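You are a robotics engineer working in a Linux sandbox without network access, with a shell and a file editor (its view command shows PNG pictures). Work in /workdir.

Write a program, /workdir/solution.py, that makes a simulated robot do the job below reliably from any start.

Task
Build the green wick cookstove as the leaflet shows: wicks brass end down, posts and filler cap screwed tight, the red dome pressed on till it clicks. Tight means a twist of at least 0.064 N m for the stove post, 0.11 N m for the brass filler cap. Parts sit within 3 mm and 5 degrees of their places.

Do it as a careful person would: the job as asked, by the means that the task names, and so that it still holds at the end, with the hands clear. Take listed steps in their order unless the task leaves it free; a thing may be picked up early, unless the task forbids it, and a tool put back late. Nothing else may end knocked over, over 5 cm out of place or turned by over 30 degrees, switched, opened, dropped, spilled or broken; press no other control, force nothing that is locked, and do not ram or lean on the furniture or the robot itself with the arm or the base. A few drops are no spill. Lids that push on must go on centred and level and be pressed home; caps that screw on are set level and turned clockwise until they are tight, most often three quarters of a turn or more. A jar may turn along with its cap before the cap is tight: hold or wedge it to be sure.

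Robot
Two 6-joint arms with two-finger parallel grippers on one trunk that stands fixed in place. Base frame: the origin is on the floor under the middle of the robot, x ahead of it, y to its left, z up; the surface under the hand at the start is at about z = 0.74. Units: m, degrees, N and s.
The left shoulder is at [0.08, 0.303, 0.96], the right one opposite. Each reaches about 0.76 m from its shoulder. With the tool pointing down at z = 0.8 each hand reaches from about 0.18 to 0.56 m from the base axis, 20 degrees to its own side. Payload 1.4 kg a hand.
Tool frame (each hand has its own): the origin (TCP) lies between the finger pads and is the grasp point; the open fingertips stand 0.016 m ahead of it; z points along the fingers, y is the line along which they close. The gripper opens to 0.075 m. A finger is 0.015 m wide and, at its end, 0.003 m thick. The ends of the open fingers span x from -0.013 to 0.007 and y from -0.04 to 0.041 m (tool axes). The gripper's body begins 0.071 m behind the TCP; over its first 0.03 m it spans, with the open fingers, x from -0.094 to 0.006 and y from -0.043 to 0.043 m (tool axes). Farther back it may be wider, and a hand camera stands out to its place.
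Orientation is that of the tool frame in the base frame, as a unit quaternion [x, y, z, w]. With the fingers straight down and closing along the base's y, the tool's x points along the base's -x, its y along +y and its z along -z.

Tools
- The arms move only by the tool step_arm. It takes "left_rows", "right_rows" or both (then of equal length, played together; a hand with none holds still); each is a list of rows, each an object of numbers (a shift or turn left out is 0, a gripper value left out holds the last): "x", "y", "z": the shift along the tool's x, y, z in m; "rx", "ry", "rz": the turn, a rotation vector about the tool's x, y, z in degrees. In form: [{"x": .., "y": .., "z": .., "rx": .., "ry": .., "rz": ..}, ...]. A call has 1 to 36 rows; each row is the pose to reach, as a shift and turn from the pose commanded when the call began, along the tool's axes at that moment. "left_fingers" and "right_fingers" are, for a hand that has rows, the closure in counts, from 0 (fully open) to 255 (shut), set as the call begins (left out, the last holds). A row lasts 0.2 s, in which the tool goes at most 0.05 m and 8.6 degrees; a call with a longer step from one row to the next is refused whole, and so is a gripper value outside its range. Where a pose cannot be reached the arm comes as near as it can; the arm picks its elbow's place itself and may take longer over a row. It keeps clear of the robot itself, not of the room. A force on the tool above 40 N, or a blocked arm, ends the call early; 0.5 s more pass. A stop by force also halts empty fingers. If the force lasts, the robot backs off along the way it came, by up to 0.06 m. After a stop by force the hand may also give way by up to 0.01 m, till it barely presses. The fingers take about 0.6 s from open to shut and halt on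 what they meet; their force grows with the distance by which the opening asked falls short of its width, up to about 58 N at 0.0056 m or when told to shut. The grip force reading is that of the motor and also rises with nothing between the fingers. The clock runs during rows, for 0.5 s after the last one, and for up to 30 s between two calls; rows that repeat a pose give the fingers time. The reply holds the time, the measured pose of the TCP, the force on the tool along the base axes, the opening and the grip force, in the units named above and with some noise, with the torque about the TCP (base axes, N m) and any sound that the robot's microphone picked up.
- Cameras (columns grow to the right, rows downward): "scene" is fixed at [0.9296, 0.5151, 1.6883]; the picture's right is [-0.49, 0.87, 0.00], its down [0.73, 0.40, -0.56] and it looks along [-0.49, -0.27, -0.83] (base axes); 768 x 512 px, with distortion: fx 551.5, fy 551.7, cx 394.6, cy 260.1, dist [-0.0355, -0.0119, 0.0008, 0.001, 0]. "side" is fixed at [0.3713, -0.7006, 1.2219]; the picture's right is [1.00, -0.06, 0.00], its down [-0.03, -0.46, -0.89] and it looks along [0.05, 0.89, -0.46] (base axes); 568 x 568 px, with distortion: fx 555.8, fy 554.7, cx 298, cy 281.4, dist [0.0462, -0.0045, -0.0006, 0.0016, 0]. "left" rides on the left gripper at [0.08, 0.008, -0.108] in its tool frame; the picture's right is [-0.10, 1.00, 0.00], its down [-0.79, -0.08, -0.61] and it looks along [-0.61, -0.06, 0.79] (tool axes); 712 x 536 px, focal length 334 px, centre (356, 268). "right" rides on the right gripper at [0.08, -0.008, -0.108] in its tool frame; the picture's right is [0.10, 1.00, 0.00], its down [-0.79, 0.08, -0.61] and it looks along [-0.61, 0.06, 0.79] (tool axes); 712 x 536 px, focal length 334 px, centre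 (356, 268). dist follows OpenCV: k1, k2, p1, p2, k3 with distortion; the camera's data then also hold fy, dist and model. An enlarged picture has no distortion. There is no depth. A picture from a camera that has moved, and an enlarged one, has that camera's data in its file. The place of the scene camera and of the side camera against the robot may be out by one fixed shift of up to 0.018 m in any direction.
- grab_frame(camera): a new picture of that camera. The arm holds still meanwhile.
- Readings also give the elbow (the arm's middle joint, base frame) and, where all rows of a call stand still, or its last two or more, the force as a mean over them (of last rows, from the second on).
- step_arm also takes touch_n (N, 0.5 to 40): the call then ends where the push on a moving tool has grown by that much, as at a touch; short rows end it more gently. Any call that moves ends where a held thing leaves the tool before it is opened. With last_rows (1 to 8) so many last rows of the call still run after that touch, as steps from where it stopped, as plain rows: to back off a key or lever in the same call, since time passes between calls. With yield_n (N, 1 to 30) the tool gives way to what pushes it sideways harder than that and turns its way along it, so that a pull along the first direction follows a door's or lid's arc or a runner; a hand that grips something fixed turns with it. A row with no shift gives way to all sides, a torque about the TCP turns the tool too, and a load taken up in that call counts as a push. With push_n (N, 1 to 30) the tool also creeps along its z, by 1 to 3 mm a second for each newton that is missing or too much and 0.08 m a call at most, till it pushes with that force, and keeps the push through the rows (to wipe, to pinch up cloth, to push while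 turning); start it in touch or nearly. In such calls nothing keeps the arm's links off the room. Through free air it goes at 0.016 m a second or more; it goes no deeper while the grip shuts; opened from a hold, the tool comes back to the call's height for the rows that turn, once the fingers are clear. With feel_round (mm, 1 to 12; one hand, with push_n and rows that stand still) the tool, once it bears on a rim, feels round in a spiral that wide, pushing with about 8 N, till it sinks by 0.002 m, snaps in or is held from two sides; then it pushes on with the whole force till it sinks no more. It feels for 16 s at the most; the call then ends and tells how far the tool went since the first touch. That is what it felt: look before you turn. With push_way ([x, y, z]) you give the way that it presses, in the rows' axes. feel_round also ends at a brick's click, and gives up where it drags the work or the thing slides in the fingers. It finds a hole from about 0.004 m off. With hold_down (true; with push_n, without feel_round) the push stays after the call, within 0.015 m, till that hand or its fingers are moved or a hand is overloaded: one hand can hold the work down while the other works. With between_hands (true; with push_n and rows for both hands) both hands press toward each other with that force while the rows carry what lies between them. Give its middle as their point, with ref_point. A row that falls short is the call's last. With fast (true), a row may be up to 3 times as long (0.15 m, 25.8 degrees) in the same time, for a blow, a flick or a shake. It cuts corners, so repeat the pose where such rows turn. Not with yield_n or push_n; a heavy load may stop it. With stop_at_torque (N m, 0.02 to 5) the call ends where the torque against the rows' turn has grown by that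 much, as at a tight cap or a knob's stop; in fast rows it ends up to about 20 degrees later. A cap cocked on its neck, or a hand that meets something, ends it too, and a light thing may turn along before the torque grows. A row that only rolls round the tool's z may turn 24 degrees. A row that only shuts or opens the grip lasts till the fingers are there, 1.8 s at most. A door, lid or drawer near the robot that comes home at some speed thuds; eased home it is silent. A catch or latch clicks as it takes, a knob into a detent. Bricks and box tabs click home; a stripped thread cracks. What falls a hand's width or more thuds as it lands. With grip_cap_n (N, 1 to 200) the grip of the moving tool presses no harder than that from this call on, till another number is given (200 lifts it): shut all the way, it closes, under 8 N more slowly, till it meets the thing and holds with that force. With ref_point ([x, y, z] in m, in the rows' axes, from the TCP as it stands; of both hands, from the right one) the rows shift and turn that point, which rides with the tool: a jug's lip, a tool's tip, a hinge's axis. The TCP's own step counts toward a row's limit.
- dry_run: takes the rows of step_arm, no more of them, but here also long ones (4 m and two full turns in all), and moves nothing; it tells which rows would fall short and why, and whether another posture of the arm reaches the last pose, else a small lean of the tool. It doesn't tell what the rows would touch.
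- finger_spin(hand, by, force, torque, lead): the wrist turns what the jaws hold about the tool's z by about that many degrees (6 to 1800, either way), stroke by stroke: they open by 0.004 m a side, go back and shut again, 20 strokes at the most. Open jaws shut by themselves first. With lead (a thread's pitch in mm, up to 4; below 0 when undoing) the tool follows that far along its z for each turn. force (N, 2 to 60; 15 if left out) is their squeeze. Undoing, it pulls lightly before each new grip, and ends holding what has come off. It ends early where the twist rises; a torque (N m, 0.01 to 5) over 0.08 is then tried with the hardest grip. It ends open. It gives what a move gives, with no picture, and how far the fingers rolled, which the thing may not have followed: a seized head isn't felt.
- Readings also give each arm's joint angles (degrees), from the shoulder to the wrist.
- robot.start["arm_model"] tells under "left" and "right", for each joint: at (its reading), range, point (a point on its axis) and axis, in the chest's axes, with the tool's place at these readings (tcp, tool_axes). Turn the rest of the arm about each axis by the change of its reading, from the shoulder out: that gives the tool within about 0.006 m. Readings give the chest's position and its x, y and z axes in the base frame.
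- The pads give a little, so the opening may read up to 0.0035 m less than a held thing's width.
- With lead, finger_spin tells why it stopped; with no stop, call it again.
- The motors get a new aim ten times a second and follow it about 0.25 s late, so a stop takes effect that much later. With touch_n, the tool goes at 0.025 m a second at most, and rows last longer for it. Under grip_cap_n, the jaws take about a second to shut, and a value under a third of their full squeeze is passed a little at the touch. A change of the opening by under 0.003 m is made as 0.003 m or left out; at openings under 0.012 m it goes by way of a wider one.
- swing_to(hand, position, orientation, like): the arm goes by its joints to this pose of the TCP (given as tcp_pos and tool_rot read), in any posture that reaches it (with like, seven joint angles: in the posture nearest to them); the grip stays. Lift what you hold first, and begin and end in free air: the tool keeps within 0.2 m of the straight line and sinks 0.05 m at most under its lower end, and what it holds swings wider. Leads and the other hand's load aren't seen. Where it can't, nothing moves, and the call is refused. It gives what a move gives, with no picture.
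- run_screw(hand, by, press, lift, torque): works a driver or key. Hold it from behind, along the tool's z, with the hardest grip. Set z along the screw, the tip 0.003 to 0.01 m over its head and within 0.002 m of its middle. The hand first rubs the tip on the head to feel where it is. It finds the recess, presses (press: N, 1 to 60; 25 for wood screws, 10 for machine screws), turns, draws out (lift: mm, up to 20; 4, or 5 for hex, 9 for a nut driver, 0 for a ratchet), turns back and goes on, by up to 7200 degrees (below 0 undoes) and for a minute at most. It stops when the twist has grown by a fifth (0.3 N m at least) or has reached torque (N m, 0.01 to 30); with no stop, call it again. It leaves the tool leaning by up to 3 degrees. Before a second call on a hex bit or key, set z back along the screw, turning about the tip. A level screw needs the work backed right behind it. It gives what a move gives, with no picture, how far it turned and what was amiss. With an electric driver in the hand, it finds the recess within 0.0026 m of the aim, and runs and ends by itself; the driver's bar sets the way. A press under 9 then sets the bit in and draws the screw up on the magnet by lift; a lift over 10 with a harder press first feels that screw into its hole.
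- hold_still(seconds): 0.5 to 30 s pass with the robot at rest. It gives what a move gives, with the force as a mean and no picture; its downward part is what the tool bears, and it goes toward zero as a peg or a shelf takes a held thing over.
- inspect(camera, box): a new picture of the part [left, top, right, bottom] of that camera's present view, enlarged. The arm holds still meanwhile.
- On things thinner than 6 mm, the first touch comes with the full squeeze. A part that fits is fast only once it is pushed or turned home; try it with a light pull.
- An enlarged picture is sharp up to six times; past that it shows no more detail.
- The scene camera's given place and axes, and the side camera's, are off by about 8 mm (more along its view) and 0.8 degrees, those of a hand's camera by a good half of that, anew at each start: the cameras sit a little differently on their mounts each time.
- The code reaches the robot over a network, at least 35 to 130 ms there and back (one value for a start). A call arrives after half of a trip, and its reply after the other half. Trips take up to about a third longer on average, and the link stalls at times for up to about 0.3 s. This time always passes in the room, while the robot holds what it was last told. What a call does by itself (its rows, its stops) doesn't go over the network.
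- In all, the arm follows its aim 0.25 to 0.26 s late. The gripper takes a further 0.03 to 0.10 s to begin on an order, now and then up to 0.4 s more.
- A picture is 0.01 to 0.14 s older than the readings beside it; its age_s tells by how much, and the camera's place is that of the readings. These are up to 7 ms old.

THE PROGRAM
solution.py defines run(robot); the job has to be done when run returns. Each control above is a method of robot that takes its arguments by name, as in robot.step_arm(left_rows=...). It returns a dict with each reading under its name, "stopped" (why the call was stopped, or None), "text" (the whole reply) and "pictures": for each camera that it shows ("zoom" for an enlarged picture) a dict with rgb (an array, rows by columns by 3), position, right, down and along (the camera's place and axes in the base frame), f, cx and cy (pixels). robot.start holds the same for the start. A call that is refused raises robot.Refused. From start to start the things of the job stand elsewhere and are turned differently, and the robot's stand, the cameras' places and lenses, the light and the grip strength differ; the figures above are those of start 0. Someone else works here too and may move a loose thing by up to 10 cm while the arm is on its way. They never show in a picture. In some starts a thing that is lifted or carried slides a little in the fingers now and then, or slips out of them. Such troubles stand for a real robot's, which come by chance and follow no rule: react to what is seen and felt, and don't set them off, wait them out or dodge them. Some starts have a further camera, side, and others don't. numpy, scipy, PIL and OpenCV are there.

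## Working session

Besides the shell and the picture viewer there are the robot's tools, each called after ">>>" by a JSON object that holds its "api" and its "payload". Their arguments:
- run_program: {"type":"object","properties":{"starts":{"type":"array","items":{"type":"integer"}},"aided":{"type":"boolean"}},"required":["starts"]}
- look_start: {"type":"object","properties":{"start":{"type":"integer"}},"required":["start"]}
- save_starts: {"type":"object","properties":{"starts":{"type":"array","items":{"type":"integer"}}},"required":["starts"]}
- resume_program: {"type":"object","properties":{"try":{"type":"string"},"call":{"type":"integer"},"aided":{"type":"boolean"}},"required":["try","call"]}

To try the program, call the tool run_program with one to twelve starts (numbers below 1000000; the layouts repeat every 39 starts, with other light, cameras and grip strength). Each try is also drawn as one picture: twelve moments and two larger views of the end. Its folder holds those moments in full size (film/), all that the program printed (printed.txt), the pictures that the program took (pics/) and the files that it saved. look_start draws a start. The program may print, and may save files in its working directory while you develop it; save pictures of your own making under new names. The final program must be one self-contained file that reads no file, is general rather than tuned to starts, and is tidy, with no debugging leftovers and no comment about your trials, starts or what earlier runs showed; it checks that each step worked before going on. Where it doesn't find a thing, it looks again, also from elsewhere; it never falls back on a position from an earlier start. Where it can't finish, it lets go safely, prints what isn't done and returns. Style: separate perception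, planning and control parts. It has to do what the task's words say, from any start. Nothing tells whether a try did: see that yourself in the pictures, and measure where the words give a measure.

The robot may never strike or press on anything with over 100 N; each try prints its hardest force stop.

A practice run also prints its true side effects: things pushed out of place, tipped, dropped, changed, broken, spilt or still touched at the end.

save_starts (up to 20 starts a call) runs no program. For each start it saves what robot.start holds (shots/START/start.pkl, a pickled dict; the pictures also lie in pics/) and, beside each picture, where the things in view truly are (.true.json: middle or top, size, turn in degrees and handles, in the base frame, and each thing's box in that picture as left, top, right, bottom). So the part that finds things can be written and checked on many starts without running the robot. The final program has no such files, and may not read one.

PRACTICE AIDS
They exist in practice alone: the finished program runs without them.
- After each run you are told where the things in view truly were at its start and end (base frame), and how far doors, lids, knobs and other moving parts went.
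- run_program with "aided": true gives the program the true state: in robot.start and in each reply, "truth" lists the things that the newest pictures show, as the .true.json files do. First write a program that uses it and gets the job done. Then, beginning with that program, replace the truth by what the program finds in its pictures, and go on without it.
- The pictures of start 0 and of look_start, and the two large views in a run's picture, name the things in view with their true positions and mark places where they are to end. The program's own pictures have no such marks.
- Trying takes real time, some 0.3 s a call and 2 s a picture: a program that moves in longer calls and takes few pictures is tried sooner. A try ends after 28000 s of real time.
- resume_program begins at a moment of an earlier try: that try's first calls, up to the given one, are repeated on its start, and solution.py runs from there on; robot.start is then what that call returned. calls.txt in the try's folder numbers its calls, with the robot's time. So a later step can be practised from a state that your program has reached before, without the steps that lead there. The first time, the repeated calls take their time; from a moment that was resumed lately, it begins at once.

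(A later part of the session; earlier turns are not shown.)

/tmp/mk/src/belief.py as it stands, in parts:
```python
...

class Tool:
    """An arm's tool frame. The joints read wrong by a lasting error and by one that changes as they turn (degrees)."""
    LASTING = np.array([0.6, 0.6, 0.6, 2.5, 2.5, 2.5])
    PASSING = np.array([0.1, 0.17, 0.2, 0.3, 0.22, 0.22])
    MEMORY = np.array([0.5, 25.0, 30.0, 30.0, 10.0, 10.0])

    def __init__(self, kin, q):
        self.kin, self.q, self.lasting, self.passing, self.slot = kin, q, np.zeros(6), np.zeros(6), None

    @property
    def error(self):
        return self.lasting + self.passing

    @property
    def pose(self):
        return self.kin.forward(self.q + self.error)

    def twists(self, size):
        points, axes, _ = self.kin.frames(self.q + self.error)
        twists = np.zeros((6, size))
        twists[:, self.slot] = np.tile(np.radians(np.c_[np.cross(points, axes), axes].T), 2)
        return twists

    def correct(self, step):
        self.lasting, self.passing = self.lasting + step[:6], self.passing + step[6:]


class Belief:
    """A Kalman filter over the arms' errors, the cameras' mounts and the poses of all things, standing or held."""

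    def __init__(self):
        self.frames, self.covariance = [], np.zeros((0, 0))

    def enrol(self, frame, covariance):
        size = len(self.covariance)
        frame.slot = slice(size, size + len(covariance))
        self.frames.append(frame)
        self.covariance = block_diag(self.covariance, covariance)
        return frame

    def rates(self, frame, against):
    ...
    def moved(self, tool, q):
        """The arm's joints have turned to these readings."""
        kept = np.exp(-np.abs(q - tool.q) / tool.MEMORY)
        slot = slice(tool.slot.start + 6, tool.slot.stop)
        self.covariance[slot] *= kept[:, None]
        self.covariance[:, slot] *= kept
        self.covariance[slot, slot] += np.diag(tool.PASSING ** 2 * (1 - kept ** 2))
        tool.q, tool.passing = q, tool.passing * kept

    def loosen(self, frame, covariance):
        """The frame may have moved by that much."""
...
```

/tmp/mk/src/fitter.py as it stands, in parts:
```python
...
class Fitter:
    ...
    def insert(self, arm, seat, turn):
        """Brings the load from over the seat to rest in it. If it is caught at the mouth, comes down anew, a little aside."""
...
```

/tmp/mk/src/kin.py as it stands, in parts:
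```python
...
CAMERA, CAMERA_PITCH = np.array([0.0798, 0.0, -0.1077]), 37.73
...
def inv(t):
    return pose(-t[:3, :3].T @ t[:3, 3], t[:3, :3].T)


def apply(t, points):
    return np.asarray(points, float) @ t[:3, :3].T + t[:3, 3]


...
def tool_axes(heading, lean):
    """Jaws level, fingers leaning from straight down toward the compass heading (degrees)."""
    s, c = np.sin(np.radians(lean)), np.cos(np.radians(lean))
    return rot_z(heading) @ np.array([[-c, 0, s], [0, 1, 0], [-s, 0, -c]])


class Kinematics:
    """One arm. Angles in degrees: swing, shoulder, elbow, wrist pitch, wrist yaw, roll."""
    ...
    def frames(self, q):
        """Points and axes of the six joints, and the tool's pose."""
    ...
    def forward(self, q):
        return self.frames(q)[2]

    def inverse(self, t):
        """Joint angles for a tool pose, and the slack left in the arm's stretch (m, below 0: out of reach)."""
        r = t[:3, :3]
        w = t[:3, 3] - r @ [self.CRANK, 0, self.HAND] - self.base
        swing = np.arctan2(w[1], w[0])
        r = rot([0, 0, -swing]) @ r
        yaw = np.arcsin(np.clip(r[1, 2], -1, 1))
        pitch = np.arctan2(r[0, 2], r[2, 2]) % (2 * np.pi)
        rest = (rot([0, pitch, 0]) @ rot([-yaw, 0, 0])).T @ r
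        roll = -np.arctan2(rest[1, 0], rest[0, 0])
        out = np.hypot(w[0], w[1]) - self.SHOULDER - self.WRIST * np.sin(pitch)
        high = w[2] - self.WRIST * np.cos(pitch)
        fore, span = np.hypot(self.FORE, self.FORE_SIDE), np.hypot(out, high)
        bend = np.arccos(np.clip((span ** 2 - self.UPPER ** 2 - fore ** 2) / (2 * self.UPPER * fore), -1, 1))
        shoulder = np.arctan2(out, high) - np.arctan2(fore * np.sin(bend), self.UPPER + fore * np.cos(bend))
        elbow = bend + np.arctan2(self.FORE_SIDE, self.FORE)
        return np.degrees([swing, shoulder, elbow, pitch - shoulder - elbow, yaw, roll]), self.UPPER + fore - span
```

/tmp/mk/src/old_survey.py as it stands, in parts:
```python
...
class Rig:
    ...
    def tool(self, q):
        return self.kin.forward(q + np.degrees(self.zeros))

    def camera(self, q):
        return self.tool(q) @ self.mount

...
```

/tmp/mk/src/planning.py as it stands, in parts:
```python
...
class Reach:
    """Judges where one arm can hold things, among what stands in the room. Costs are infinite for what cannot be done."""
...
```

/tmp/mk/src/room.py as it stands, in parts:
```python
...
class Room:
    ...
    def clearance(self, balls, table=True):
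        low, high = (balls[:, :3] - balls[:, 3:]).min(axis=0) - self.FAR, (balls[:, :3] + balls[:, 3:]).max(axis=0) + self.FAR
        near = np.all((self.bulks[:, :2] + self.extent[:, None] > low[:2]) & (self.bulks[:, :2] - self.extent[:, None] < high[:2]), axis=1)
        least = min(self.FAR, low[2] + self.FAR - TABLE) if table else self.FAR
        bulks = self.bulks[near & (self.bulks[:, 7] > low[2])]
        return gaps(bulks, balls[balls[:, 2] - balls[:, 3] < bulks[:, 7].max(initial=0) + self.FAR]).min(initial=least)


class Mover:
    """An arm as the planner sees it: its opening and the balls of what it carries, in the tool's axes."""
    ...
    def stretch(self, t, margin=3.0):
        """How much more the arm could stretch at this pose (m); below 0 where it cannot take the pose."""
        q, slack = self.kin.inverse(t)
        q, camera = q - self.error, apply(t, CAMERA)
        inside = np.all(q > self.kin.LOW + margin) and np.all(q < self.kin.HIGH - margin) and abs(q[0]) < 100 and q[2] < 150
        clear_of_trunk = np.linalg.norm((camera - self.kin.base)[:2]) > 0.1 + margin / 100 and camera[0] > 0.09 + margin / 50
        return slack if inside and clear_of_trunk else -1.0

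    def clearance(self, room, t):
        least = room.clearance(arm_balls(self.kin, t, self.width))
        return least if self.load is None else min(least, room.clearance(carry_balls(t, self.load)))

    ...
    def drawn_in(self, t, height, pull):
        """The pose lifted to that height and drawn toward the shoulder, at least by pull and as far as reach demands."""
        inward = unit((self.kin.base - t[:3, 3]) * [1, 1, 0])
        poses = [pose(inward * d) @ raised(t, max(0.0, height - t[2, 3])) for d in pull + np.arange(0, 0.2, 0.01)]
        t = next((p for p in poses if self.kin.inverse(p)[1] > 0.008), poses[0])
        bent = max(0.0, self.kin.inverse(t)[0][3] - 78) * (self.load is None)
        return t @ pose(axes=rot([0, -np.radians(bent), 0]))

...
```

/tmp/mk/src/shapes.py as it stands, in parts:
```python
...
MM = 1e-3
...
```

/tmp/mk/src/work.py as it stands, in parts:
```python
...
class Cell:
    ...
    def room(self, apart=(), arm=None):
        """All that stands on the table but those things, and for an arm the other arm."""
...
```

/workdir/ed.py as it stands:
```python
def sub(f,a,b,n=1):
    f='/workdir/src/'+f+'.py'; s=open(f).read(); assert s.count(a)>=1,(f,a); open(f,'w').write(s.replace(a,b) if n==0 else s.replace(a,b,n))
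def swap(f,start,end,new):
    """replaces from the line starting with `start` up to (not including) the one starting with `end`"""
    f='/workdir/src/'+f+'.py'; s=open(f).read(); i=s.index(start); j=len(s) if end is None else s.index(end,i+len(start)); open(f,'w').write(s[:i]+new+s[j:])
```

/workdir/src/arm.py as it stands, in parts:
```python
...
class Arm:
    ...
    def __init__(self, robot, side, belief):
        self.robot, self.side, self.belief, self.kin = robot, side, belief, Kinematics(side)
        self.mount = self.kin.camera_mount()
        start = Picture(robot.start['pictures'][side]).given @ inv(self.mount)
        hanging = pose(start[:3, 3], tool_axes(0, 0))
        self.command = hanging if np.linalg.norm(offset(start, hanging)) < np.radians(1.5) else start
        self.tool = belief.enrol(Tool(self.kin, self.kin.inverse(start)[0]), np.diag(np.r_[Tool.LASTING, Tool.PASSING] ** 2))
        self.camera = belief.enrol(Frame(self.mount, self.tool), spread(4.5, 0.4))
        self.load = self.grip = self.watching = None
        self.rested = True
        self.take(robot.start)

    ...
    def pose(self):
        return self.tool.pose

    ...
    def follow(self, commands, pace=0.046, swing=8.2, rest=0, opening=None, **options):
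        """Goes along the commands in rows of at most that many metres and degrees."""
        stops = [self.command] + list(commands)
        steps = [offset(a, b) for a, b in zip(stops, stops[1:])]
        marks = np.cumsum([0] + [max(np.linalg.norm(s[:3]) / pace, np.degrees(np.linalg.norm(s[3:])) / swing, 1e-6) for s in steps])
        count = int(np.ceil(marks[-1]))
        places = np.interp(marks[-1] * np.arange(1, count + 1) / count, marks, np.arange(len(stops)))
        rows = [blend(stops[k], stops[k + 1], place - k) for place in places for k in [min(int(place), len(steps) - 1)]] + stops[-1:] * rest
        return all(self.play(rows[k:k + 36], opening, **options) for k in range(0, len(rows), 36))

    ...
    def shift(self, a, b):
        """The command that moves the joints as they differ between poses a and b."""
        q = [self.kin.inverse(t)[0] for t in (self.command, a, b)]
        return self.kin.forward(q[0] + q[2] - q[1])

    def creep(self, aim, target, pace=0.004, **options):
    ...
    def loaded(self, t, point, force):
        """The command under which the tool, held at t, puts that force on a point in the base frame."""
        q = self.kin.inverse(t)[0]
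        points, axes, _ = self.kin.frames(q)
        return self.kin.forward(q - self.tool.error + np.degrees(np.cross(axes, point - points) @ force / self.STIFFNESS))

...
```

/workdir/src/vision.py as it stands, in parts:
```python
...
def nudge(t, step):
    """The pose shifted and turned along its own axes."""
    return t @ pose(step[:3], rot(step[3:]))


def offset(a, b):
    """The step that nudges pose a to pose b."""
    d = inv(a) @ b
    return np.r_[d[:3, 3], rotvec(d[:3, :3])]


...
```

```bash
cd /workdir; cat src/staging.py; cat mock.py; cat mockall.sh; grep -n "error\|lasting" src/*.py | grep -v "^src/exp\|old_survey\|belief.py"
```

```text
from planning import *

SHOULDERS = np.array([Kinematics(side).base[:2] for side in ('left', 'right')])


def lean_for(points, height, spare=0.015):
    """How far each of the two hands must lean to get over these points (x, y) at that height above the table, with stretch to spare."""
    kin, leans = Kinematics('left'), np.arange(0, 73, 4)
    out, _, down = np.array([tool_axes(0, lean) @ [kin.CRANK, 0, kin.WRIST + kin.HAND] for lean in leans]).T
    span = kin.UPPER + np.hypot(kin.FORE, kin.FORE_SIDE) - spare
    reach = kin.SHOULDER + out + np.sqrt(span ** 2 - (TABLE + height - down - kin.base[2]) ** 2)
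    distance = np.linalg.norm(np.reshape(points, (-1, 2)) - SHOULDERS[:, None], axis=2)
    return np.interp(distance, reach, leans) + 300 * np.maximum(distance - reach[-1], 0)


def awkwardness(lean):
    return (np.maximum(lean - Reach.BEST_LEAN, 0) / 18) ** 2


def grip_height(model):
    return GRIPS[model].spots[0][2] * MM


def floor_balls(points, radius):
    return np.c_[points, np.full(len(points), TABLE + MM), np.full(len(points), radius)]


def spoke(at, turns):
    """The point at (mm) of a thing, counted from its middle, when the thing has these turns."""
    return polar(np.hypot(*at) * MM, bearing(at) + turns).T


class Tow:
    """A pull on a standing thing: the grip, the thing's poses on the way and the small parts that it would run over."""

    def __init__(self, grip, poses, swept):
        self.grip, self.poses, self.swept = grip, poses, swept
        self.side = self.hold = None


class Layout:
    """Plans how to bring things to where the arms reach them well, on the stretch of table on which they were found."""
    SMALL = (DOME, CAP, SPREADER)
    DRAG_RADIUS = 0.075
    WAYS, LENGTHS = np.arange(0, 360, 10), np.arange(0, 0.301, 0.01)

    def __init__(self, things):
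        self.things = things
        points = np.concatenate([outline(thing)[:, :2] for thing in things])
        self.edges = ConvexHull(np.r_[points, np.c_[np.full(len(points), points[:, 0].min()), points[:, 1]]]).equations
        self.grid = np.array(list(itertools.product(*(np.arange(low, high, 0.02) for low, high in zip(points.min(axis=0), points.max(axis=0))))))

    def inset(self, points):
        """How far the points lie inside the known table."""
        return -(points @ self.edges[:, :2].T + self.edges[:, 2]).max(axis=1)

    def bulks(self, apart):
        return np.concatenate([TRUNK] + [bulks_at(o.model, o.pose) for o in self.things if not any(map(o.rides_on, apart))])

    def tank_effort(self, middles, turns):
        """How awkward the whole job is with the tank at these places."""
        total = 3 * (np.maximum(0.11 - self.inset(middles), 0) / 0.05) ** 2 + (np.maximum(0.42 - middles[:, 0], 0) / 0.02) ** 2
        total += (np.maximum(0.02 - self.inset(middles + spoke(PEG, turns)), 0) / 0.01) ** 2
        for model, (places, height, (_, _, rise, _)) in ASSEMBLY.items():
            part = next(o for o in self.things if o.model is model)
            taking = awkwardness(lean_for(part.pose[:2, 3], grip_height(model) + 0.05)) * (model not in self.SMALL)
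            for at in places:
                points, level = middles + spoke(at, turns), height * MM + grip_height(model)
                behind = 0
                if model in (DOME, CAP):
                    rays = points - SHOULDERS[:, None]
                    behind = 40 * ramp(np.sum(rays * (points - middles), axis=2) / np.linalg.norm(rays, axis=2), 0.035, 0.09)
                putting = awkwardness(lean_for(points, level + rise * MM) + behind * (model is DOME) / 4)
                cost = np.minimum(np.maximum(taking, putting), putting + (5 if model is RING else 2)).min(axis=0)
                if model is RING:
                    cost += cost ** 2 / 3
                if model in THREADS:
                    cost += awkwardness(lean_for(points, level, 0.04) + behind).min(axis=0)
                total += cost / np.sqrt(len(places))
        return total

    def ring_effort(self, middles, turns):
        return 3 * awkwardness(lean_for(middles, grip_height(RING), 0.05)).min(axis=0) + (np.maximum(0.1 - self.inset(middles), 0) / 0.02) ** 2

    def trails(self, thing, at):
        """The middles and turns that a thing takes as its point at is pulled each way over each length. It follows like a trailer."""
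        radius, turn = np.hypot(*at) * MM, bearing(thing.pose[:3, 0])
        skew = wrap(bearing(at) + turn - self.WAYS)[:, None]
        fading = np.exp(-self.LENGTHS * radius / (radius ** 2 + self.DRAG_RADIUS ** 2))
        turns = (turn - skew + 2 * np.degrees(np.arctan(np.tan(np.radians(skew) / 2) * fading))).ravel()
        pulled = (polar(1, self.WAYS).T[:, None] * self.LENGTHS[:, None]).reshape(-1, 2)
        return thing.pose[:2, 3] + spoke(at, turn) + pulled - spoke(at, turns), turns, np.repeat(np.abs(skew) < 125, len(self.LENGTHS))

    def offers(self, thing, grip, effort):
        """The tows by one grip that leave the thing better placed, each with its cost."""
        middles, turns, steady = self.trails(thing, grip.spots[0][:2])
        shape = len(self.WAYS), len(self.LENGTHS)
        balls = floor_balls(middles, thing.model.bulks[0, 5] + 0.015 * (thing.model is RING))
        ever = lambda flags: np.logical_or.accumulate(flags.reshape(shape), axis=1).ravel()
        small = [o for o in self.things if o.model in self.SMALL and o.parent is None]
        bulks = self.bulks([thing] + small)
        gap = gaps(bulks, balls)
        if thing.model is TANK:
            gap = np.minimum(gap, gaps(bulks, floor_balls(middles + spoke(KNOB, turns), 0.014) + [0, 0, 0.07, 0]))
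        allowed = steady & ~ever(gap < np.minimum(0.012, gap[0] - 0.002 + 0.15 * np.tile(self.LENGTHS, shape[0]))) & (self.inset(middles) > 0.06)
        swept = {o: ever(gaps(bulks_at(o.model, o.pose), balls) < 0.02) for o in small}
        cost = effort(middles, turns)
        cost += 0.3 * sum(swept.values()) + 0.002 * np.abs(turns - turns[0]) - cost[0]
        for k in np.flatnonzero(allowed & (cost < -0.6)):
            steps = np.r_[k - k % shape[1]:k:3, k]
            yield cost[k], lambda k=k, steps=steps: Tow(grip, [pose([*middles[i], TABLE], rot_z(turns[i])) for i in steps], [o for o in small if swept[o][k]])

    def tow(self, thing, reaches):
        """The tow that helps most, with the arm's side and its hold, or None. Reaches tells each side's reach without some things."""
        effort = self.tank_effort if thing.model is TANK else self.ring_effort
        small = [o for o in self.things if o.model in self.SMALL]
        options = []
        for grip in HITCHES[thing.model]:
            holds = sorted(((cost, side, hold) for side, reach in reaches(small).items() for cost, hold in reach.grasps(thing.pose, grip)), key=lambda option: option[0])
            options += [(cost + 0.2 * holds[0][0], make, holds) for cost, make in self.offers(thing, grip, effort) if holds]
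        for _, make, holds in sorted(options, key=lambda option: option[0])[:400]:
            tow = make()
            around = reaches([thing] + tow.swept)
            rated = ((cost + around[side].strain(tow.poses[-1] @ hold, 0.03), side, hold) for cost, side, hold in holds)
            for cost, side, hold in sorted(rated, key=lambda option: option[0])[:6]:
                if cost < holds[0][0] + 3 and all(around[side].strain(t @ hold, 0) + around[side].crowding(t @ hold, 0.03, tow.grip.opening) < np.inf for t in tow.poses):
                    tow.side, tow.hold = side, hold
                    return tow
        return None

    def spots(self, part, goal, rise, trail=()):
        """Free places on the table for a part, off the tank's trail, best first for bringing it there and later on to the goal."""
        model, grid = part.model, self.grid
        level = grip_height(model)
        gap = gaps(np.concatenate([self.bulks([part])] + [bulks_at(TANK, t) for t in trail]), floor_balls(grid, model.radius))
        here, there = (awkwardness(lean_for(points, level + 0.04)) for points in (part.pose[:2, 3], grid))
        last = awkwardness(lean_for(goal[:2, 3], goal[2, 3] - TABLE + level + rise))
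        cost = np.maximum(here, there).min(axis=0) + np.maximum(there, last).min(axis=0) + (0.025 / np.maximum(gap, MM)) ** 2
        cost += np.linalg.norm(grid - part.pose[:2, 3], axis=1) + 30 * np.maximum(0.36 - grid[:, 0], 0)
        free = np.flatnonzero((gap > 0.02) & (self.inset(grid) > model.radius + 0.005))
        return [Seat(None, pose([*grid[k], TABLE])) for k in free[np.argsort(cost[free])][:24:3]]
# offline kinematic mock: python mock.py START... (perfect perception; prints plans, troubles, collisions)
import sys,os,time,pickle,importlib.util,numpy as np
from build import build
src=build(); S=type(sys)('sol'); sys.modules['sol']=S
OUT=[]; VERB='-v' in sys.argv
def debug(tag,*a):
    if tag in('PLAN','TWIST','TROUBLE','TOW','STAGE','TOWED') or (tag=='travel' and a[2] is None):
        OUT.append((tag,)+a)
        if VERB: print(tag,*(a if tag!='travel' else (a[0].side,a[0].pose[:3,3],a[1][:3,3])),flush=True)
S.debug=debug; S.U=np.r_[[1e3]*3,[57.3]*3]
open('/tmp/mock_%d.py'%os.getpid(),'w').write(src)
exec(compile(src,'/tmp/mock_%d.py'%os.getpid(),'exec'),S.__dict__)
from sol import *
np.set_printoptions(precision=3,suppress=True,linewidth=200)
M={m.name:m for m in vars(S).values() if isinstance(m,Model)}
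L=pickle.load(open('/workdir/v/layouts.pkl','rb'))
class Robot:
    Refused=KeyboardInterrupt
    def __init__(s):
        s.K={k:Kinematics(k) for k in('left','right')}; s.cmd={'left':pose([.3,.34,1.03],tool_axes(0,0)),'right':pose([.274,-.0075,.98],tool_axes(0,0))}
        s.w={k:.075 for k in s.K}; s.now=dict(s.cmd); s.fz=0; s.tz=0; s.job=None; s.seat=None; s.turned={}; s.rows=s.calls=s.pics=0; s.worst=[]
        s.start=s.reply(); s.start['pictures']={k:s.pic(k) for k in s.K}
    def pic(s,k,box=None):
        t=s.now[k]@s.K[k].camera_mount(); f,cx,cy=334,356,268
        if box is not None: z=712/(box[2]-box[0]); f,cx,cy=f*z,(cx-box[0])*z,(cy-box[1])*z
        return dict(rgb=np.zeros((536,712,3),np.uint8),f=f,cx=cx,cy=cy,position=t[:3,3],right=t[:3,0],down=t[:3,1],along=t[:3,2])
    def reply(s,text='',stopped=None):
        r=dict(text=text,stopped=stopped)
        for k,K in s.K.items():
            q=K.inverse(s.now[k])[0]
            r.update({k+'_tcp_pos':s.now[k][:3,3],k+'_joint angles':[-K.sign*q[0],q[1],0,q[2],q[3],90+K.sign*q[4],K.sign*q[5]],k+'_grip_width':s.w[k],k+'_wrist_force':[0,0,s.fz],k+'_ft_torque':[0,0,s.tz]})
        return r
    def grab_frame(s,camera): s.pics+=1; return dict(pictures={camera:s.pic(camera)})
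    def inspect(s,camera,box): s.pics+=1; return dict(pictures={'zoom':s.pic(camera,box)})
    def step_arm(s,**o):
        k='left' if 'left_rows' in o else 'right'; K=s.K[k]; cell=s.job.cell; A=next(a for a in cell.arms if a.side==k); s.calls+=1; s.rows+=len(o[k+'_rows'])+2.5
        if k+'_fingers' in o: s.w[k]=A.grip.thickness if o[k+'_fingers']==255 else .075*(1-o[k+'_fingers']/255)
        c0=last=s.cmd[k]; text=''; stopped=None; s.fz=s.tz=0
        gripped=[] if A.grip is None else [min([t for t in cell.eyes.things if A.grip in [GRIPS.get(t.model)]+HITCHES.get(t.model,[])],key=lambda t:np.linalg.norm(outline(t)-s.now[k][:3,3],axis=1).min())]
        room=cell.room(gripped); B=cell.partner(A); bb=arm_balls(B.kin,s.now[B.side],s.w[B.side])[::3]
        assert 1<=len(o[k+'_rows'])<=36
        for w in o[k+'_rows']:
            t=nudge(c0,np.r_[[w['x'],w['y'],w['z']],np.radians([w['rx'],w['ry'],w['rz']])]); d=offset(last,t)
            assert np.linalg.norm(d[:3])<.05*(3 if o.get('fast') else 1) and np.degrees(np.linalg.norm(d[3:]))<8.6*(3 if o.get('fast') else 1),d
            q,sl=K.inverse(t)
            if sl<0 or np.any(q<K.LOW-2) or np.any(q>K.HIGH+2): text='out of reach'; OUT.append(('REACH',k,sl,q)); break
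            last=t; ab=arm_balls(K,t,s.w[k]); c=room.clearance(ab)
            if c<-0.001: OUT.append(('HIT',k,round(c*1e3,1),t[:3,3]))
            c=(np.linalg.norm(ab[::3,None,:3]-bb[:,:3],axis=2)-ab[::3,3:]-bb[:,3]).min()
            if c<0.01: OUT.append(('ARMS',k,round(c*1e3,1)))
        s.cmd[k]=s.now[k]=last
        if A.load is not None and s.seat is not None:
            aside,h,_=s.seat.miss(last@A.load.local)
            if aside<.004 and h<s.seat.rest: s.fz=(s.seat.rest-h)*1000; s.now[k]=raised(last,s.seat.rest-h); text='snap' if s.fz>4.2 else ''
        if A.load is None and A.grip is not None and gripped[0].model in THREADS:
            p=gripped[0]; s.turned[p]=s.turned.get(p,0)-np.degrees(rotvec(last[:3,:3]@c0[:3,:3].T)[2])
            if s.turned[p]>THREADS[p.model][1]: s.tz=.3; p.local[2,3]=p.seat.local[2,3]
        return s.reply(text,stopped)
def survey(cell):
    l=L[cell.robot.n]; cell.tank=cell.eyes.add(TANK,l['tank'].copy(),STANDING)
    for m in cell.LOOSE: cell.enrol(m,l[m.name].copy())
    cell.surveyed=True
    for a in cell.arms[::-1]: cell.park(a)
def observe(eyes,views,thing,widely=False):
    n=max(len(visible_edges(v.picture,thing.model.solids,inv(v.camera)@thing.pose,eyes.screens(v,thing.model,thing.pose,[thing]))) for v in views)
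    return Fit(thing.pose,score=.8*(n>=15),count=n)
def hunt(cell,model,spots,apart=(),**o):
    for arm in sorted(cell.arms,key=lambda arm:(arm.load is not None,np.linalg.norm(spots[0]-arm.kin.base))):
        if cell.face(arm,spots[0],0.38,lean=20): break
    return standing(next(t for t in apart if t.model is model).pose)
place=Fitter.place
def placing(f,arm,seat):
    f.cell.robot.seat=seat
    try: return place(f,arm,seat)
    finally: f.cell.robot.seat=None
Arm.loaded=lambda a,t,p,f:raised(t,f[2]/1e4)
Cell.survey=survey; Eyes.observe=observe; Cell.hunt=hunt; Fitter.place=placing
def start(i):
    r=Robot(); r.n=i; r.job=j=Job(r); OUT.clear(); return j
def report(i,j,t0):
    r=j.cell.robot; t=j.cell.tank.pose; s=[]
    plans={}
    for o in OUT:
        if o[0]=='PLAN': plans[o[1]]=max(plans.get(o[1],0),o[4]) if o[1]=='wick' else (plans[o[1]]+'/' if o[1] in plans else '')+o[2][0].upper()+str(o[4])
    print('%2d'%i,'done',len(j.done),'tank %.0f %.0f %.0f in %.0f'%(t[0,3]*1e3,t[1,3]*1e3,bearing(t[:3,0]),j.layout.inset(t[None,:2,3])[0]*1e3),
      'tow',''.join(o[1][0]+str(o[4]) for o in OUT if o[0]=='TOW'),'stage',''.join(o[1].split()[-1][0] for o in OUT if o[0]=='STAGE'),
      'lean',' '.join('%s%s'%(k.split()[0][0] if 'sleeve' in k else k.split()[-1][:2],v) for k,v in plans.items()),
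      'twist',' '.join('%d/%d'%(o[3],o[5]) for o in OUT if o[0]=='TWIST'),'calls %d pics %d %.0fs cpu %.0f'%(r.calls,r.pics,r.rows*.2,time.time()-t0),flush=True)
    bad=[o for o in OUT if o[0] in('TROUBLE','HIT','ARMS','REACH')]; seen={}
    for o in bad: seen.setdefault((o[0],str(o[1])),[]).append(o)
    for k,v in seen.items(): print('     ',len(v),'x',*min(v,key=lambda o:o[2] if len(o)>2 else 0),flush=True)
if __name__=='__main__':
    for i in [int(a) for a in sys.argv[1:] if a[0]!='-']:
        t0=time.time(); j=start(i)
        if '-a' in sys.argv: j.assemble=lambda:0
        j.run(); report(i,j,t0)
export OMP_NUM_THREADS=1 OPENBLAS_NUM_THREADS=1
echo "$@" | tr ' ' '\n' | xargs -P2 -I{} sh -c 'python mock.py {} > /tmp/mk_{}.txt 2>&1'
for i in "$@"; do sed 's/Not done.*//' /tmp/mk_$i.txt | tail -8; done
src/arm.py:40:        return Mover(self.kin, self.tool.lasting, self.width if width is None else width, load)
src/arm.py:44:        return self.kin.forward(self.kin.inverse(t)[0] - self.tool.error)
src/arm.py:113:        return self.kin.forward(q - self.tool.error + np.degrees(np.cross(axes, point - points) @ force / self.STIFFNESS))
src/eyes.py:23:    """The error that stays in any fit: a little every way, and more along the line of sight."""
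src/planning.py:95:    def __init__(self, kin, error, room):
src/planning.py:96:        self.kin, self.error, self.room = kin, error, room
src/planning.py:100:        mover = Mover(self.kin, self.error, 0)
src/planning.py:109:        mover = Mover(self.kin, self.error, opening)
src/room.py:102:    def __init__(self, kin, error, width, load=None):
src/room.py:103:        self.kin, self.error, self.width, self.load = kin, error, width, load
src/room.py:108:        q, camera = q - self.error, apply(t, CAMERA)
src/work.py:37:        return Reach(arm.kin, arm.tool.lasting, self.room(apart))
src/work.py:84:        """Looks at the tank from several sides, which tells the errors of the arm's joints."""
src/work.py:119:            view.camera = arm.kin.forward(q + arm.tool.lasting) @ arm.camera.local
```

```bash
cd /workdir; cp -r src bak/src_0830
cat ed.py; python - <<'E'
from ed import *
sub('src/kin.py','''    def inverse(self, t):
''','''    def rates(self, q):
        """How the tool moves and turns with each joint (rows), for a radian."""
        points, axes, t = self.frames(q)
        return np.c_[np.cross(axes, t[:3, 3] - points), axes]

    def shifting(self, q):
        """The joints' turns that shift the tool along each of the base's axes (columns), for a metre. They stay finite at full stretch."""
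        rates = self.rates(q)
        return np.degrees(rates @ np.linalg.inv(rates.T @ rates + 1e-4 * np.eye(6)))[:, :3]

    def inverse(self, t):
''')
swap('src/belief.py','class Tool:','class Belief:','''class Tool:
    """An arm's tool frame. The joints read wrong by a lasting error and by one that changes as they turn (degrees), and by
    as much as shifts the tool a fixed way (m). That shift about makes up for the lasting error in the arm's rest posture."""
    LASTING = np.array([0.6, 0.6, 0.6, 2.5, 2.5, 2.5])
    PASSING = np.array([0.1, 0.17, 0.2, 0.3, 0.22, 0.22])
    MEMORY = np.array([0.5, 25.0, 30.0, 30.0, 10.0, 10.0])
    REST = np.array([0.0, 9.0, 97.0, 74.0, 0.0, 0.0])

    def __init__(self, kin, q):
        self.kin, self.q, self.slot = kin, q, None
        self.lasting, self.passing, self.shift = np.zeros(6), np.zeros(6), np.zeros(3)
        self.pose = self.at(q)

    def covariance(self):
        """What is known of the errors beforehand."""
        causes = np.diag(np.r_[self.LASTING, self.PASSING, [2.5 * MM] * 3])
        causes[12:, :6] = -self.kin.rates(self.REST)[:, :3].T * np.radians(self.LASTING)
        return causes @ causes.T

    def drift(self, q):
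        return self.kin.shifting(q) @ self.shift

    def joints(self, q):
        """The true joint angles at these readings."""
        return q + self.lasting + self.passing + self.drift(q)

    def at(self, q):
        return self.kin.forward(self.joints(q))

    def reading(self, t):
        """The joints' readings when the tool truly is at t, or as near to it as they can come."""
        goal = pose(-self.shift) @ t
        q = self.kin.inverse(goal)[0] - self.lasting - self.passing
        for _ in range(3):
            goal = nudge(goal, offset(self.at(q), t))
            better, slack = self.kin.inverse(goal)
            q = better - self.lasting - self.passing if slack > 0.002 else q
        return q

    def twists(self, size):
        points, axes, _ = self.kin.frames(self.joints(self.q))
        joints = np.radians(np.c_[np.cross(points, axes), axes].T)
        twists = np.zeros((6, size))
        twists[:, self.slot] = np.c_[joints, joints, joints @ self.kin.shifting(self.q)]
        return twists

    def correct(self, step):
        self.lasting, self.passing, self.shift = self.lasting + step[:6], self.passing + step[6:12], self.shift + step[12:]
        self.pose = self.at(self.q)


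''')
sub('src/belief.py','slice(tool.slot.start + 6, tool.slot.stop)','slice(tool.slot.start + 6, tool.slot.start + 12)')
sub('src/belief.py','''        tool.q, tool.passing = q, tool.passing * kept
''','''        tool.q, tool.passing = q, tool.passing * kept
        tool.pose = tool.at(q)
''')
sub('src/room.py','''    def __init__(self, kin, error, width, load=None):
        self.kin, self.error, self.width, self.load = kin, error, width, load
''','''    def __init__(self, tool, width, load=None):
        self.tool, self.kin, self.width, self.load = tool, tool.kin, width, load
''')
swap('src/room.py','        q, slack = self.kin.inverse(t)\n        q, camera','    def clearance(self, room, t):','''        (q, slack), camera = self.kin.inverse(t), apply(t, CAMERA)
        clear_of_trunk = np.linalg.norm((camera - self.kin.base)[:2]) > 0.1 + margin / 100 and camera[0] > 0.09 + margin / 50
        if slack < 0 or not clear_of_trunk:
            return -1.0
        read, read_slack = self.kin.inverse(pose(-self.tool.shift) @ t)
        read -= self.tool.lasting
        inside = np.all(np.minimum(q + 2, read) > self.kin.LOW + margin) and np.all(np.maximum(q - 2, read) < self.kin.HIGH - margin)
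        return slack - 1.6 * max(0.0, slack - read_slack) if inside and abs(q[0]) < 100 and q[2] < 150 else -1.0

''')
sub('src/room.py','''        t = next((p for p in poses if self.kin.inverse(p)[1] > 0.008), poses[0])
        bent = max(0.0, self.kin.inverse(t)[0][3] - 78) * (self.load is None)
''','''        t = next((p for p in poses if self.kin.inverse(p)[1] > 0.008 + max(0.0, 1.6 * inward @ self.tool.shift)), poses[0])
        bent = max(0.0, self.tool.reading(t)[3] - 78) * (self.load is None)
''')
sub('src/planning.py','''    def __init__(self, kin, error, room):
        self.kin, self.error, self.room = kin, error, room
''','''    def __init__(self, tool, room):
        self.tool, self.kin, self.room = tool, tool.kin, room
''')
sub('src/planning.py','Mover(self.kin, self.error, 0)','Mover(self.tool, 0)')
sub('src/planning.py','Mover(self.kin, self.error, opening)','Mover(self.tool, opening)')
sub('src/work.py','Reach(arm.kin, arm.tool.lasting, self.room(apart))','Reach(arm.tool, self.room(apart))')
sub('src/work.py','arm.kin.forward(q + arm.tool.lasting) @ arm.camera.local','arm.tool.at(q) @ arm.camera.local')
sub('src/arm.py','''        self.tool = belief.enrol(Tool(self.kin, self.kin.inverse(start)[0]), np.diag(np.r_[Tool.LASTING, Tool.PASSING] ** 2))
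''','''        self.tool = Tool(self.kin, self.kin.inverse(start)[0])
        belief.enrol(self.tool, self.tool.covariance())
''')
sub('src/arm.py','Mover(self.kin, self.tool.lasting, self.width','Mover(self.tool, self.width')
sub('src/arm.py','return self.kin.forward(self.kin.inverse(t)[0] - self.tool.error)','return self.kin.forward(self.tool.reading(t))')
sub('src/arm.py','''        """Goes along the commands in rows of at most that many metres and degrees."""
        stops = [self.command] + list(commands)
        steps = [offset(a, b) for a, b in zip(stops, stops[1:])]
        marks = np.cumsum([0] + [max(np.linalg.norm(s[:3]) / pace, np.degrees(np.linalg.norm(s[3:])) / swing, 1e-6) for s in steps])
''','''        """Goes along the commands in rows of at most that many metres and degrees, and slowly where the joints' errors change."""
        stops = [self.command] + list(commands)
        steps = [offset(a, b) for a, b in zip(stops, stops[1:])]
        drifts = np.abs(np.diff([self.tool.drift(self.kin.inverse(t)[0]) for t in stops], axis=0)).max(axis=1)
        marks = np.cumsum([0] + [max(np.linalg.norm(step[:3]) / pace, np.degrees(np.linalg.norm(step[3:])) / swing, drift, 1e-6)
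                                 for step, drift in zip(steps, drifts)])
''')
sub('src/arm.py','''        q = [self.kin.inverse(t)[0] for t in (self.command, a, b)]
        return self.kin.forward(q[0] + q[2] - q[1])
''','''        return self.kin.forward(self.kin.inverse(self.command)[0] + self.tool.reading(b) - self.tool.reading(a))
''')
sub('src/arm.py','''        q = self.kin.inverse(t)[0]
        points, axes, _ = self.kin.frames(q)
        return self.kin.forward(q - self.tool.error + np.degrees''','''        points, axes, _ = self.kin.frames(self.kin.inverse(t)[0])
        return self.kin.forward(self.tool.reading(t) + np.degrees''')
E
python - <<'E'
import sys; sys.path.insert(0,'/workdir/src')
from belief import *
np.set_printoptions(precision=2,suppress=True,linewidth=200)
k=Kinematics('left'); print(k.inverse(pose([.33,.3,.95],tool_axes(0,0))))
import time
for c in (-.016,-.008,.008,.018):
    T=Tool(k,Tool.REST); T.lasting[3]=c/.0042; T.shift[0]=c
    for x in (.45,.5,.52,.53,.535,.54,.545,.55,.555,.56):
        t=pose([x,.3,.9],tool_axes(0,20)); t0=time.time(); q=T.reading(t); t1=time.time()-t0
        print(c,x,'true slack %.1f'%(k.inverse(t)[1]*1e3),'read %.1f'%(k.inverse(k.forward(q))[1]*1e3),q[1:4],offset(T.at(q),t)[:3]*1e3,'%.1fms'%(t1*1e3))
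E
```

```text
def sub(f,a,b,n=1):
    f='/workdir/src/'+f+'.py'; s=open(f).read(); assert s.count(a)>=1,(f,a); open(f,'w').write(s.replace(a,b) if n==0 else s.replace(a,b,n))
def swap(f,start,end,new):
    """replaces from the line starting with `start` up to (not including) the one starting with `end`"""
    f='/workdir/src/'+f+'.py'; s=open(f).read(); i=s.index(start); j=len(s) if end is None else s.index(end,i+len(start)); open(f,'w').write(s[:i]+new+s[j:])
(array([  0.  ,   9.5 , 101.11,  69.39,   0.  ,  -0.  ]), np.float64(0.1427776644716809))Traceback (most recent call last):
  File "<stdin>", line 2, in <module>
  File "/workdir/ed.py", line 2, in sub
    f='/workdir/src/'+f+'.py'; s=open(f).read(); assert s.count(a)>=1,(f,a); open(f,'w').write(s.replace(a,b) if n==0 else s.replace(a,b,n))
                                 ~~~~^^^
FileNotFoundError: [Errno 2] No such file or directory: '/workdir/src/src/kin.py.py'
Traceback (most recent call last):
  File "<stdin>", line 7, in <module>
AttributeError: type object 'Tool' has no attribute 'REST'
```

```bash
cd /workdir; sed -i "s#f='/workdir/src/'+f+'.py'#f='/workdir/src/'+f.replace('src/','').replace('.py','')+'.py'#" ed.py; python - <<'E'
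from ed import *
sub('src/kin.py','''    def inverse(self, t):
''','''    def rates(self, q):
        """How the tool moves and turns with each joint (rows), for a radian."""
        points, axes, t = self.frames(q)
        return np.c_[np.cross(axes, t[:3, 3] - points), axes]

    def shifting(self, q):
        """The joints' turns that shift the tool along each of the base's axes (columns), for a metre. They stay finite at full stretch."""
        rates = self.rates(q)
        return np.degrees(rates @ np.linalg.inv(rates.T @ rates + 1e-4 * np.eye(6)))[:, :3]

    def inverse(self, t):
''')
swap('src/belief.py','class Tool:','class Belief:','''class Tool:
    """An arm's tool frame. The joints read wrong by a lasting error and by one that changes as they turn (degrees), and by
    as much as shifts the tool a fixed way (m). That shift about makes up for the lasting error in the arm's rest posture."""
    LASTING = np.array([0.6, 0.6, 0.6, 2.5, 2.5, 2.5])
    PASSING = np.array([0.1, 0.17, 0.2, 0.3, 0.22, 0.22])
    MEMORY = np.array([0.5, 25.0, 30.0, 30.0, 10.0, 10.0])
    REST = np.array([0.0, 10.0, 100.0, 70.0, 0.0, 0.0])

    def __init__(self, kin, q):
        self.kin, self.q, self.slot = kin, q, None
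        self.lasting, self.passing, self.shift = np.zeros(6), np.zeros(6), np.zeros(3)
        self.pose = self.at(q)

    def covariance(self):
        """What is known of the errors beforehand."""
        causes = np.diag(np.r_[self.LASTING, self.PASSING, [2.5 * MM] * 3])
        causes[12:, :6] = -self.kin.rates(self.REST)[:, :3].T * np.radians(self.LASTING)
        return causes @ causes.T

    def drift(self, q):
        return self.kin.shifting(q) @ self.shift

    def joints(self, q):
        """The true joint angles at these readings."""
        return q + self.lasting + self.passing + self.drift(q)

    def at(self, q):
        return self.kin.forward(self.joints(q))

    def reading(self, t):
        """The joints' readings when the tool truly is at t, or as near to it as they can come."""
        goal = pose(-self.shift) @ t
        q = self.kin.inverse(goal)[0] - self.lasting - self.passing
        for _ in range(3):
            goal = nudge(goal, offset(self.at(q), t))
            better, slack = self.kin.inverse(goal)
            q = better - self.lasting - self.passing if slack > 0.002 else q
        return q

    def twists(self, size):
        points, axes, _ = self.kin.frames(self.joints(self.q))
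        joints = np.radians(np.c_[np.cross(points, axes), axes].T)
        twists = np.zeros((6, size))
        twists[:, self.slot] = np.c_[joints, joints, joints @ self.kin.shifting(self.q)]
        return twists

    def correct(self, step):
        self.lasting, self.passing, self.shift = self.lasting + step[:6], self.passing + step[6:12], self.shift + step[12:]
        self.pose = self.at(self.q)


''')
sub('src/belief.py','slice(tool.slot.start + 6, tool.slot.stop)','slice(tool.slot.start + 6, tool.slot.start + 12)')
sub('src/belief.py','''        tool.q, tool.passing = q, tool.passing * kept
''','''        tool.q, tool.passing = q, tool.passing * kept
        tool.pose = tool.at(q)
''')
sub('src/room.py','''    def __init__(self, kin, error, width, load=None):
        self.kin, self.error, self.width, self.load = kin, error, width, load
''','''    def __init__(self, tool, width, load=None):
        self.tool, self.kin, self.width, self.load = tool, tool.kin, width, load
''')
swap('src/room.py','        q, slack = self.kin.inverse(t)\n        q, camera','    def clearance(self, room, t):','''        (q, slack), camera = self.kin.inverse(t), apply(t, CAMERA)
        clear_of_trunk = np.linalg.norm((camera - self.kin.base)[:2]) > 0.1 + margin / 100 and camera[0] > 0.09 + margin / 50
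        if slack < 0 or not clear_of_trunk:
            return -1.0
        read, read_slack = self.kin.inverse(pose(-self.tool.shift) @ t)
        read -= self.tool.lasting
        inside = np.all(np.minimum(q + 2, read) > self.kin.LOW + margin) and np.all(np.maximum(q - 2, read) < self.kin.HIGH - margin)
        return slack - 1.6 * max(0.0, slack - read_slack) if inside and abs(q[0]) < 100 and q[2] < 150 else -1.0

''')
sub('src/room.py','''        t = next((p for p in poses if self.kin.inverse(p)[1] > 0.008), poses[0])
        bent = max(0.0, self.kin.inverse(t)[0][3] - 78) * (self.load is None)
''','''        t = next((p for p in poses if self.kin.inverse(p)[1] > 0.008 + max(0.0, 1.6 * inward @ self.tool.shift)), poses[0])
        bent = max(0.0, self.tool.reading(t)[3] - 78) * (self.load is None)
''')
sub('src/planning.py','''    def __init__(self, kin, error, room):
        self.kin, self.error, self.room = kin, error, room
''','''    def __init__(self, tool, room):
        self.tool, self.kin, self.room = tool, tool.kin, room
''')
sub('src/planning.py','Mover(self.kin, self.error, 0)','Mover(self.tool, 0)')
sub('src/planning.py','Mover(self.kin, self.error, opening)','Mover(self.tool, opening)')
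sub('src/work.py','Reach(arm.kin, arm.tool.lasting, self.room(apart))','Reach(arm.tool, self.room(apart))')
sub('src/work.py','arm.kin.forward(q + arm.tool.lasting) @ arm.camera.local','arm.tool.at(q) @ arm.camera.local')
sub('src/arm.py','''        self.tool = belief.enrol(Tool(self.kin, self.kin.inverse(start)[0]), np.diag(np.r_[Tool.LASTING, Tool.PASSING] ** 2))
''','''        self.tool = Tool(self.kin, self.kin.inverse(start)[0])
        belief.enrol(self.tool, self.tool.covariance())
''')
sub('src/arm.py','Mover(self.kin, self.tool.lasting, self.width','Mover(self.tool, self.width')
sub('src/arm.py','return self.kin.forward(self.kin.inverse(t)[0] - self.tool.error)','return self.kin.forward(self.tool.reading(t))')
sub('src/arm.py','''        """Goes along the commands in rows of at most that many metres and degrees."""
        stops = [self.command] + list(commands)
        steps = [offset(a, b) for a, b in zip(stops, stops[1:])]
        marks = np.cumsum([0] + [max(np.linalg.norm(s[:3]) / pace, np.degrees(np.linalg.norm(s[3:])) / swing, 1e-6) for s in steps])
''','''        """Goes along the commands in rows of at most that many metres and degrees, and slowly where the joints' errors change."""
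        stops = [self.command] + list(commands)
        steps = [offset(a, b) for a, b in zip(stops, stops[1:])]
        drifts = np.abs(np.diff([self.tool.drift(self.kin.inverse(t)[0]) for t in stops], axis=0)).max(axis=1)
        marks = np.cumsum([0] + [max(np.linalg.norm(step[:3]) / pace, np.degrees(np.linalg.norm(step[3:])) / swing, drift, 1e-6)
                                 for step, drift in zip(steps, drifts)])
''')
sub('src/arm.py','''        q = [self.kin.inverse(t)[0] for t in (self.command, a, b)]
        return self.kin.forward(q[0] + q[2] - q[1])
''','''        return self.kin.forward(self.kin.inverse(self.command)[0] + self.tool.reading(b) - self.tool.reading(a))
''')
sub('src/arm.py','''        q = self.kin.inverse(t)[0]
        points, axes, _ = self.kin.frames(q)
        return self.kin.forward(q - self.tool.error + np.degrees''','''        points, axes, _ = self.kin.frames(self.kin.inverse(t)[0])
        return self.kin.forward(self.tool.reading(t) + np.degrees''')
E
python - <<'E'
import sys; sys.path.insert(0,'/workdir/src')
from belief import *
np.set_printoptions(precision=2,suppress=True,linewidth=200)
k=Kinematics('left')
import time
for c in (-.016,-.008,.018):
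    T=Tool(k,Tool.REST); T.lasting[3]=c/.0042; T.shift[0]=c
    for x in (.45,.55,.58,.59,.6,.605,.61,.615,.62):
        t=pose([x,.3,.9],tool_axes(0,20)); t0=time.time(); q=T.reading(t); t1=time.time()-t0
        sl=k.inverse(t)[1]; rs=k.inverse(pose(-T.shift)@t)[1]
        print(c,x,'true slack %.1f eff %.1f'%(sl*1e3,(sl-1.6*max(0,sl-rs))*1e3),'read %.1f'%(k.inverse(k.forward(q))[1]*1e3),q[1:4],offset(T.at(q),t)[:3]*1e3,'%.1fms'%(t1*1e3))
E
```

```text
-0.016 0.45 true slack 140.7 eff 118.1 read 126.2 [22.49 95.66 45.66] [-0.  0.  0.] 1.3ms
-0.016 0.55 true slack 50.5 eff 26.9 read 34.5 [47.3  55.91 60.6 ] [-0.  0. -0.] 0.9ms
-0.016 0.58 true slack 22.7 eff -1.1 read 2.9 [63.23 25.86 74.7 ] [-5.51  0.   -0.1 ] 0.9ms
-0.016 0.59 true slack 13.4 eff -10.5 read 11.9 [57.49 38.42 67.71] [-16.12   0.    -0.22] 0.9ms
-0.016 0.6 true slack 4.1 eff -19.9 read 0.0 [69.94 13.76 80.11] [ 3.28  0.   -0.04] 0.9ms
-0.016 0.605 true slack -0.6 eff -24.6 read 0.0 [70.12 13.76 79.93] [-1.4   0.   -0.06] 0.9ms
-0.016 0.61 true slack -5.3 eff -29.3 read 0.0 [70.3  13.76 79.75] [-6.09  0.   -0.05] 0.9ms
-0.016 0.615 true slack -10.0 eff -34.1 read 0.0 [70.48 13.76 79.57] [-10.79   0.    -0.  ] 0.9ms
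-0.016 0.62 true slack -14.7 eff -38.8 read 0.0 [70.66 13.76 79.39] [-15.49   0.     0.07] 0.9ms
-0.008 0.45 true slack 140.7 eff 129.4 read 133.6 [20.79 98.11 43.01] [ 0.  0. -0.] 0.8ms
-0.008 0.55 true slack 50.5 eff 38.7 read 43.0 [44.54 60.85 56.51] [-0.  0. -0.] 0.9ms
-0.008 0.58 true slack 22.7 eff 10.8 read 14.7 [55.42 41.22 65.26] [-0.  0. -0.] 0.9ms
-0.008 0.59 true slack 13.4 eff 1.5 read 4.5 [61.86 28.87 71.17] [-0.01  0.   -0.  ] 0.9ms
-0.008 0.6 true slack 4.1 eff -7.9 read 4.8 [62.   29.35 70.37] [-8.84  0.   -0.05] 0.9ms
-0.008 0.605 true slack -0.6 eff -12.6 read 0.0 [69.82 13.76 78.32] [-1.    0.   -0.02] 0.9ms
-0.008 0.61 true slack -5.3 eff -17.3 read 0.0 [70.01 13.76 78.13] [-5.69  0.   -0.02] 0.9ms
-0.008 0.615 true slack -10.0 eff -22.0 read 0.0 [70.19 13.76 77.95] [-10.38   0.     0.  ] 0.9ms
-0.008 0.62 true slack -14.7 eff -26.7 read 0.0 [70.37 13.76 77.77] [-15.08   0.     0.06] 0.9ms
0.018 0.45 true slack 140.7 eff 140.7 read 155.8 [ 15.38 105.23  35.1 ] [-0.  0.  0.] 0.9ms
0.018 0.55 true slack 50.5 eff 50.5 read 65.9 [37.69 72.31 45.72] [-0.  0. -0.] 0.9ms
0.018 0.58 true slack 22.7 eff 22.7 read 37.4 [46.27 57.64 51.8 ] [-0.  0. -0.] 0.8ms
0.018 0.59 true slack 13.4 eff 13.4 read 27.4 [49.84 51.25 54.63] [-0.  0. -0.] 0.9ms
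0.018 0.6 true slack 4.1 eff 4.1 read 16.3 [54.47 42.64 58.61] [-0.05  0.   -0.  ] 0.9ms
0.018 0.605 true slack -0.6 eff -0.6 read 8.9 [58.39 35.05 62.29] [-0.71  0.   -0.01] 0.9ms
0.018 0.61 true slack -5.3 eff -5.3 read 5.2 [61.05 30.01 64.66] [-6.29  0.   -0.04] 0.9ms
0.018 0.615 true slack -10.0 eff -10.0 read 6.9 [60.04 32.51 63.16] [-10.     0.    -0.18] 0.9ms
0.018 0.62 true slack -14.7 eff -14.7 read 2.2 [64.21 24.38 67.12] [-23.11   0.    -0.16] 0.8ms
```

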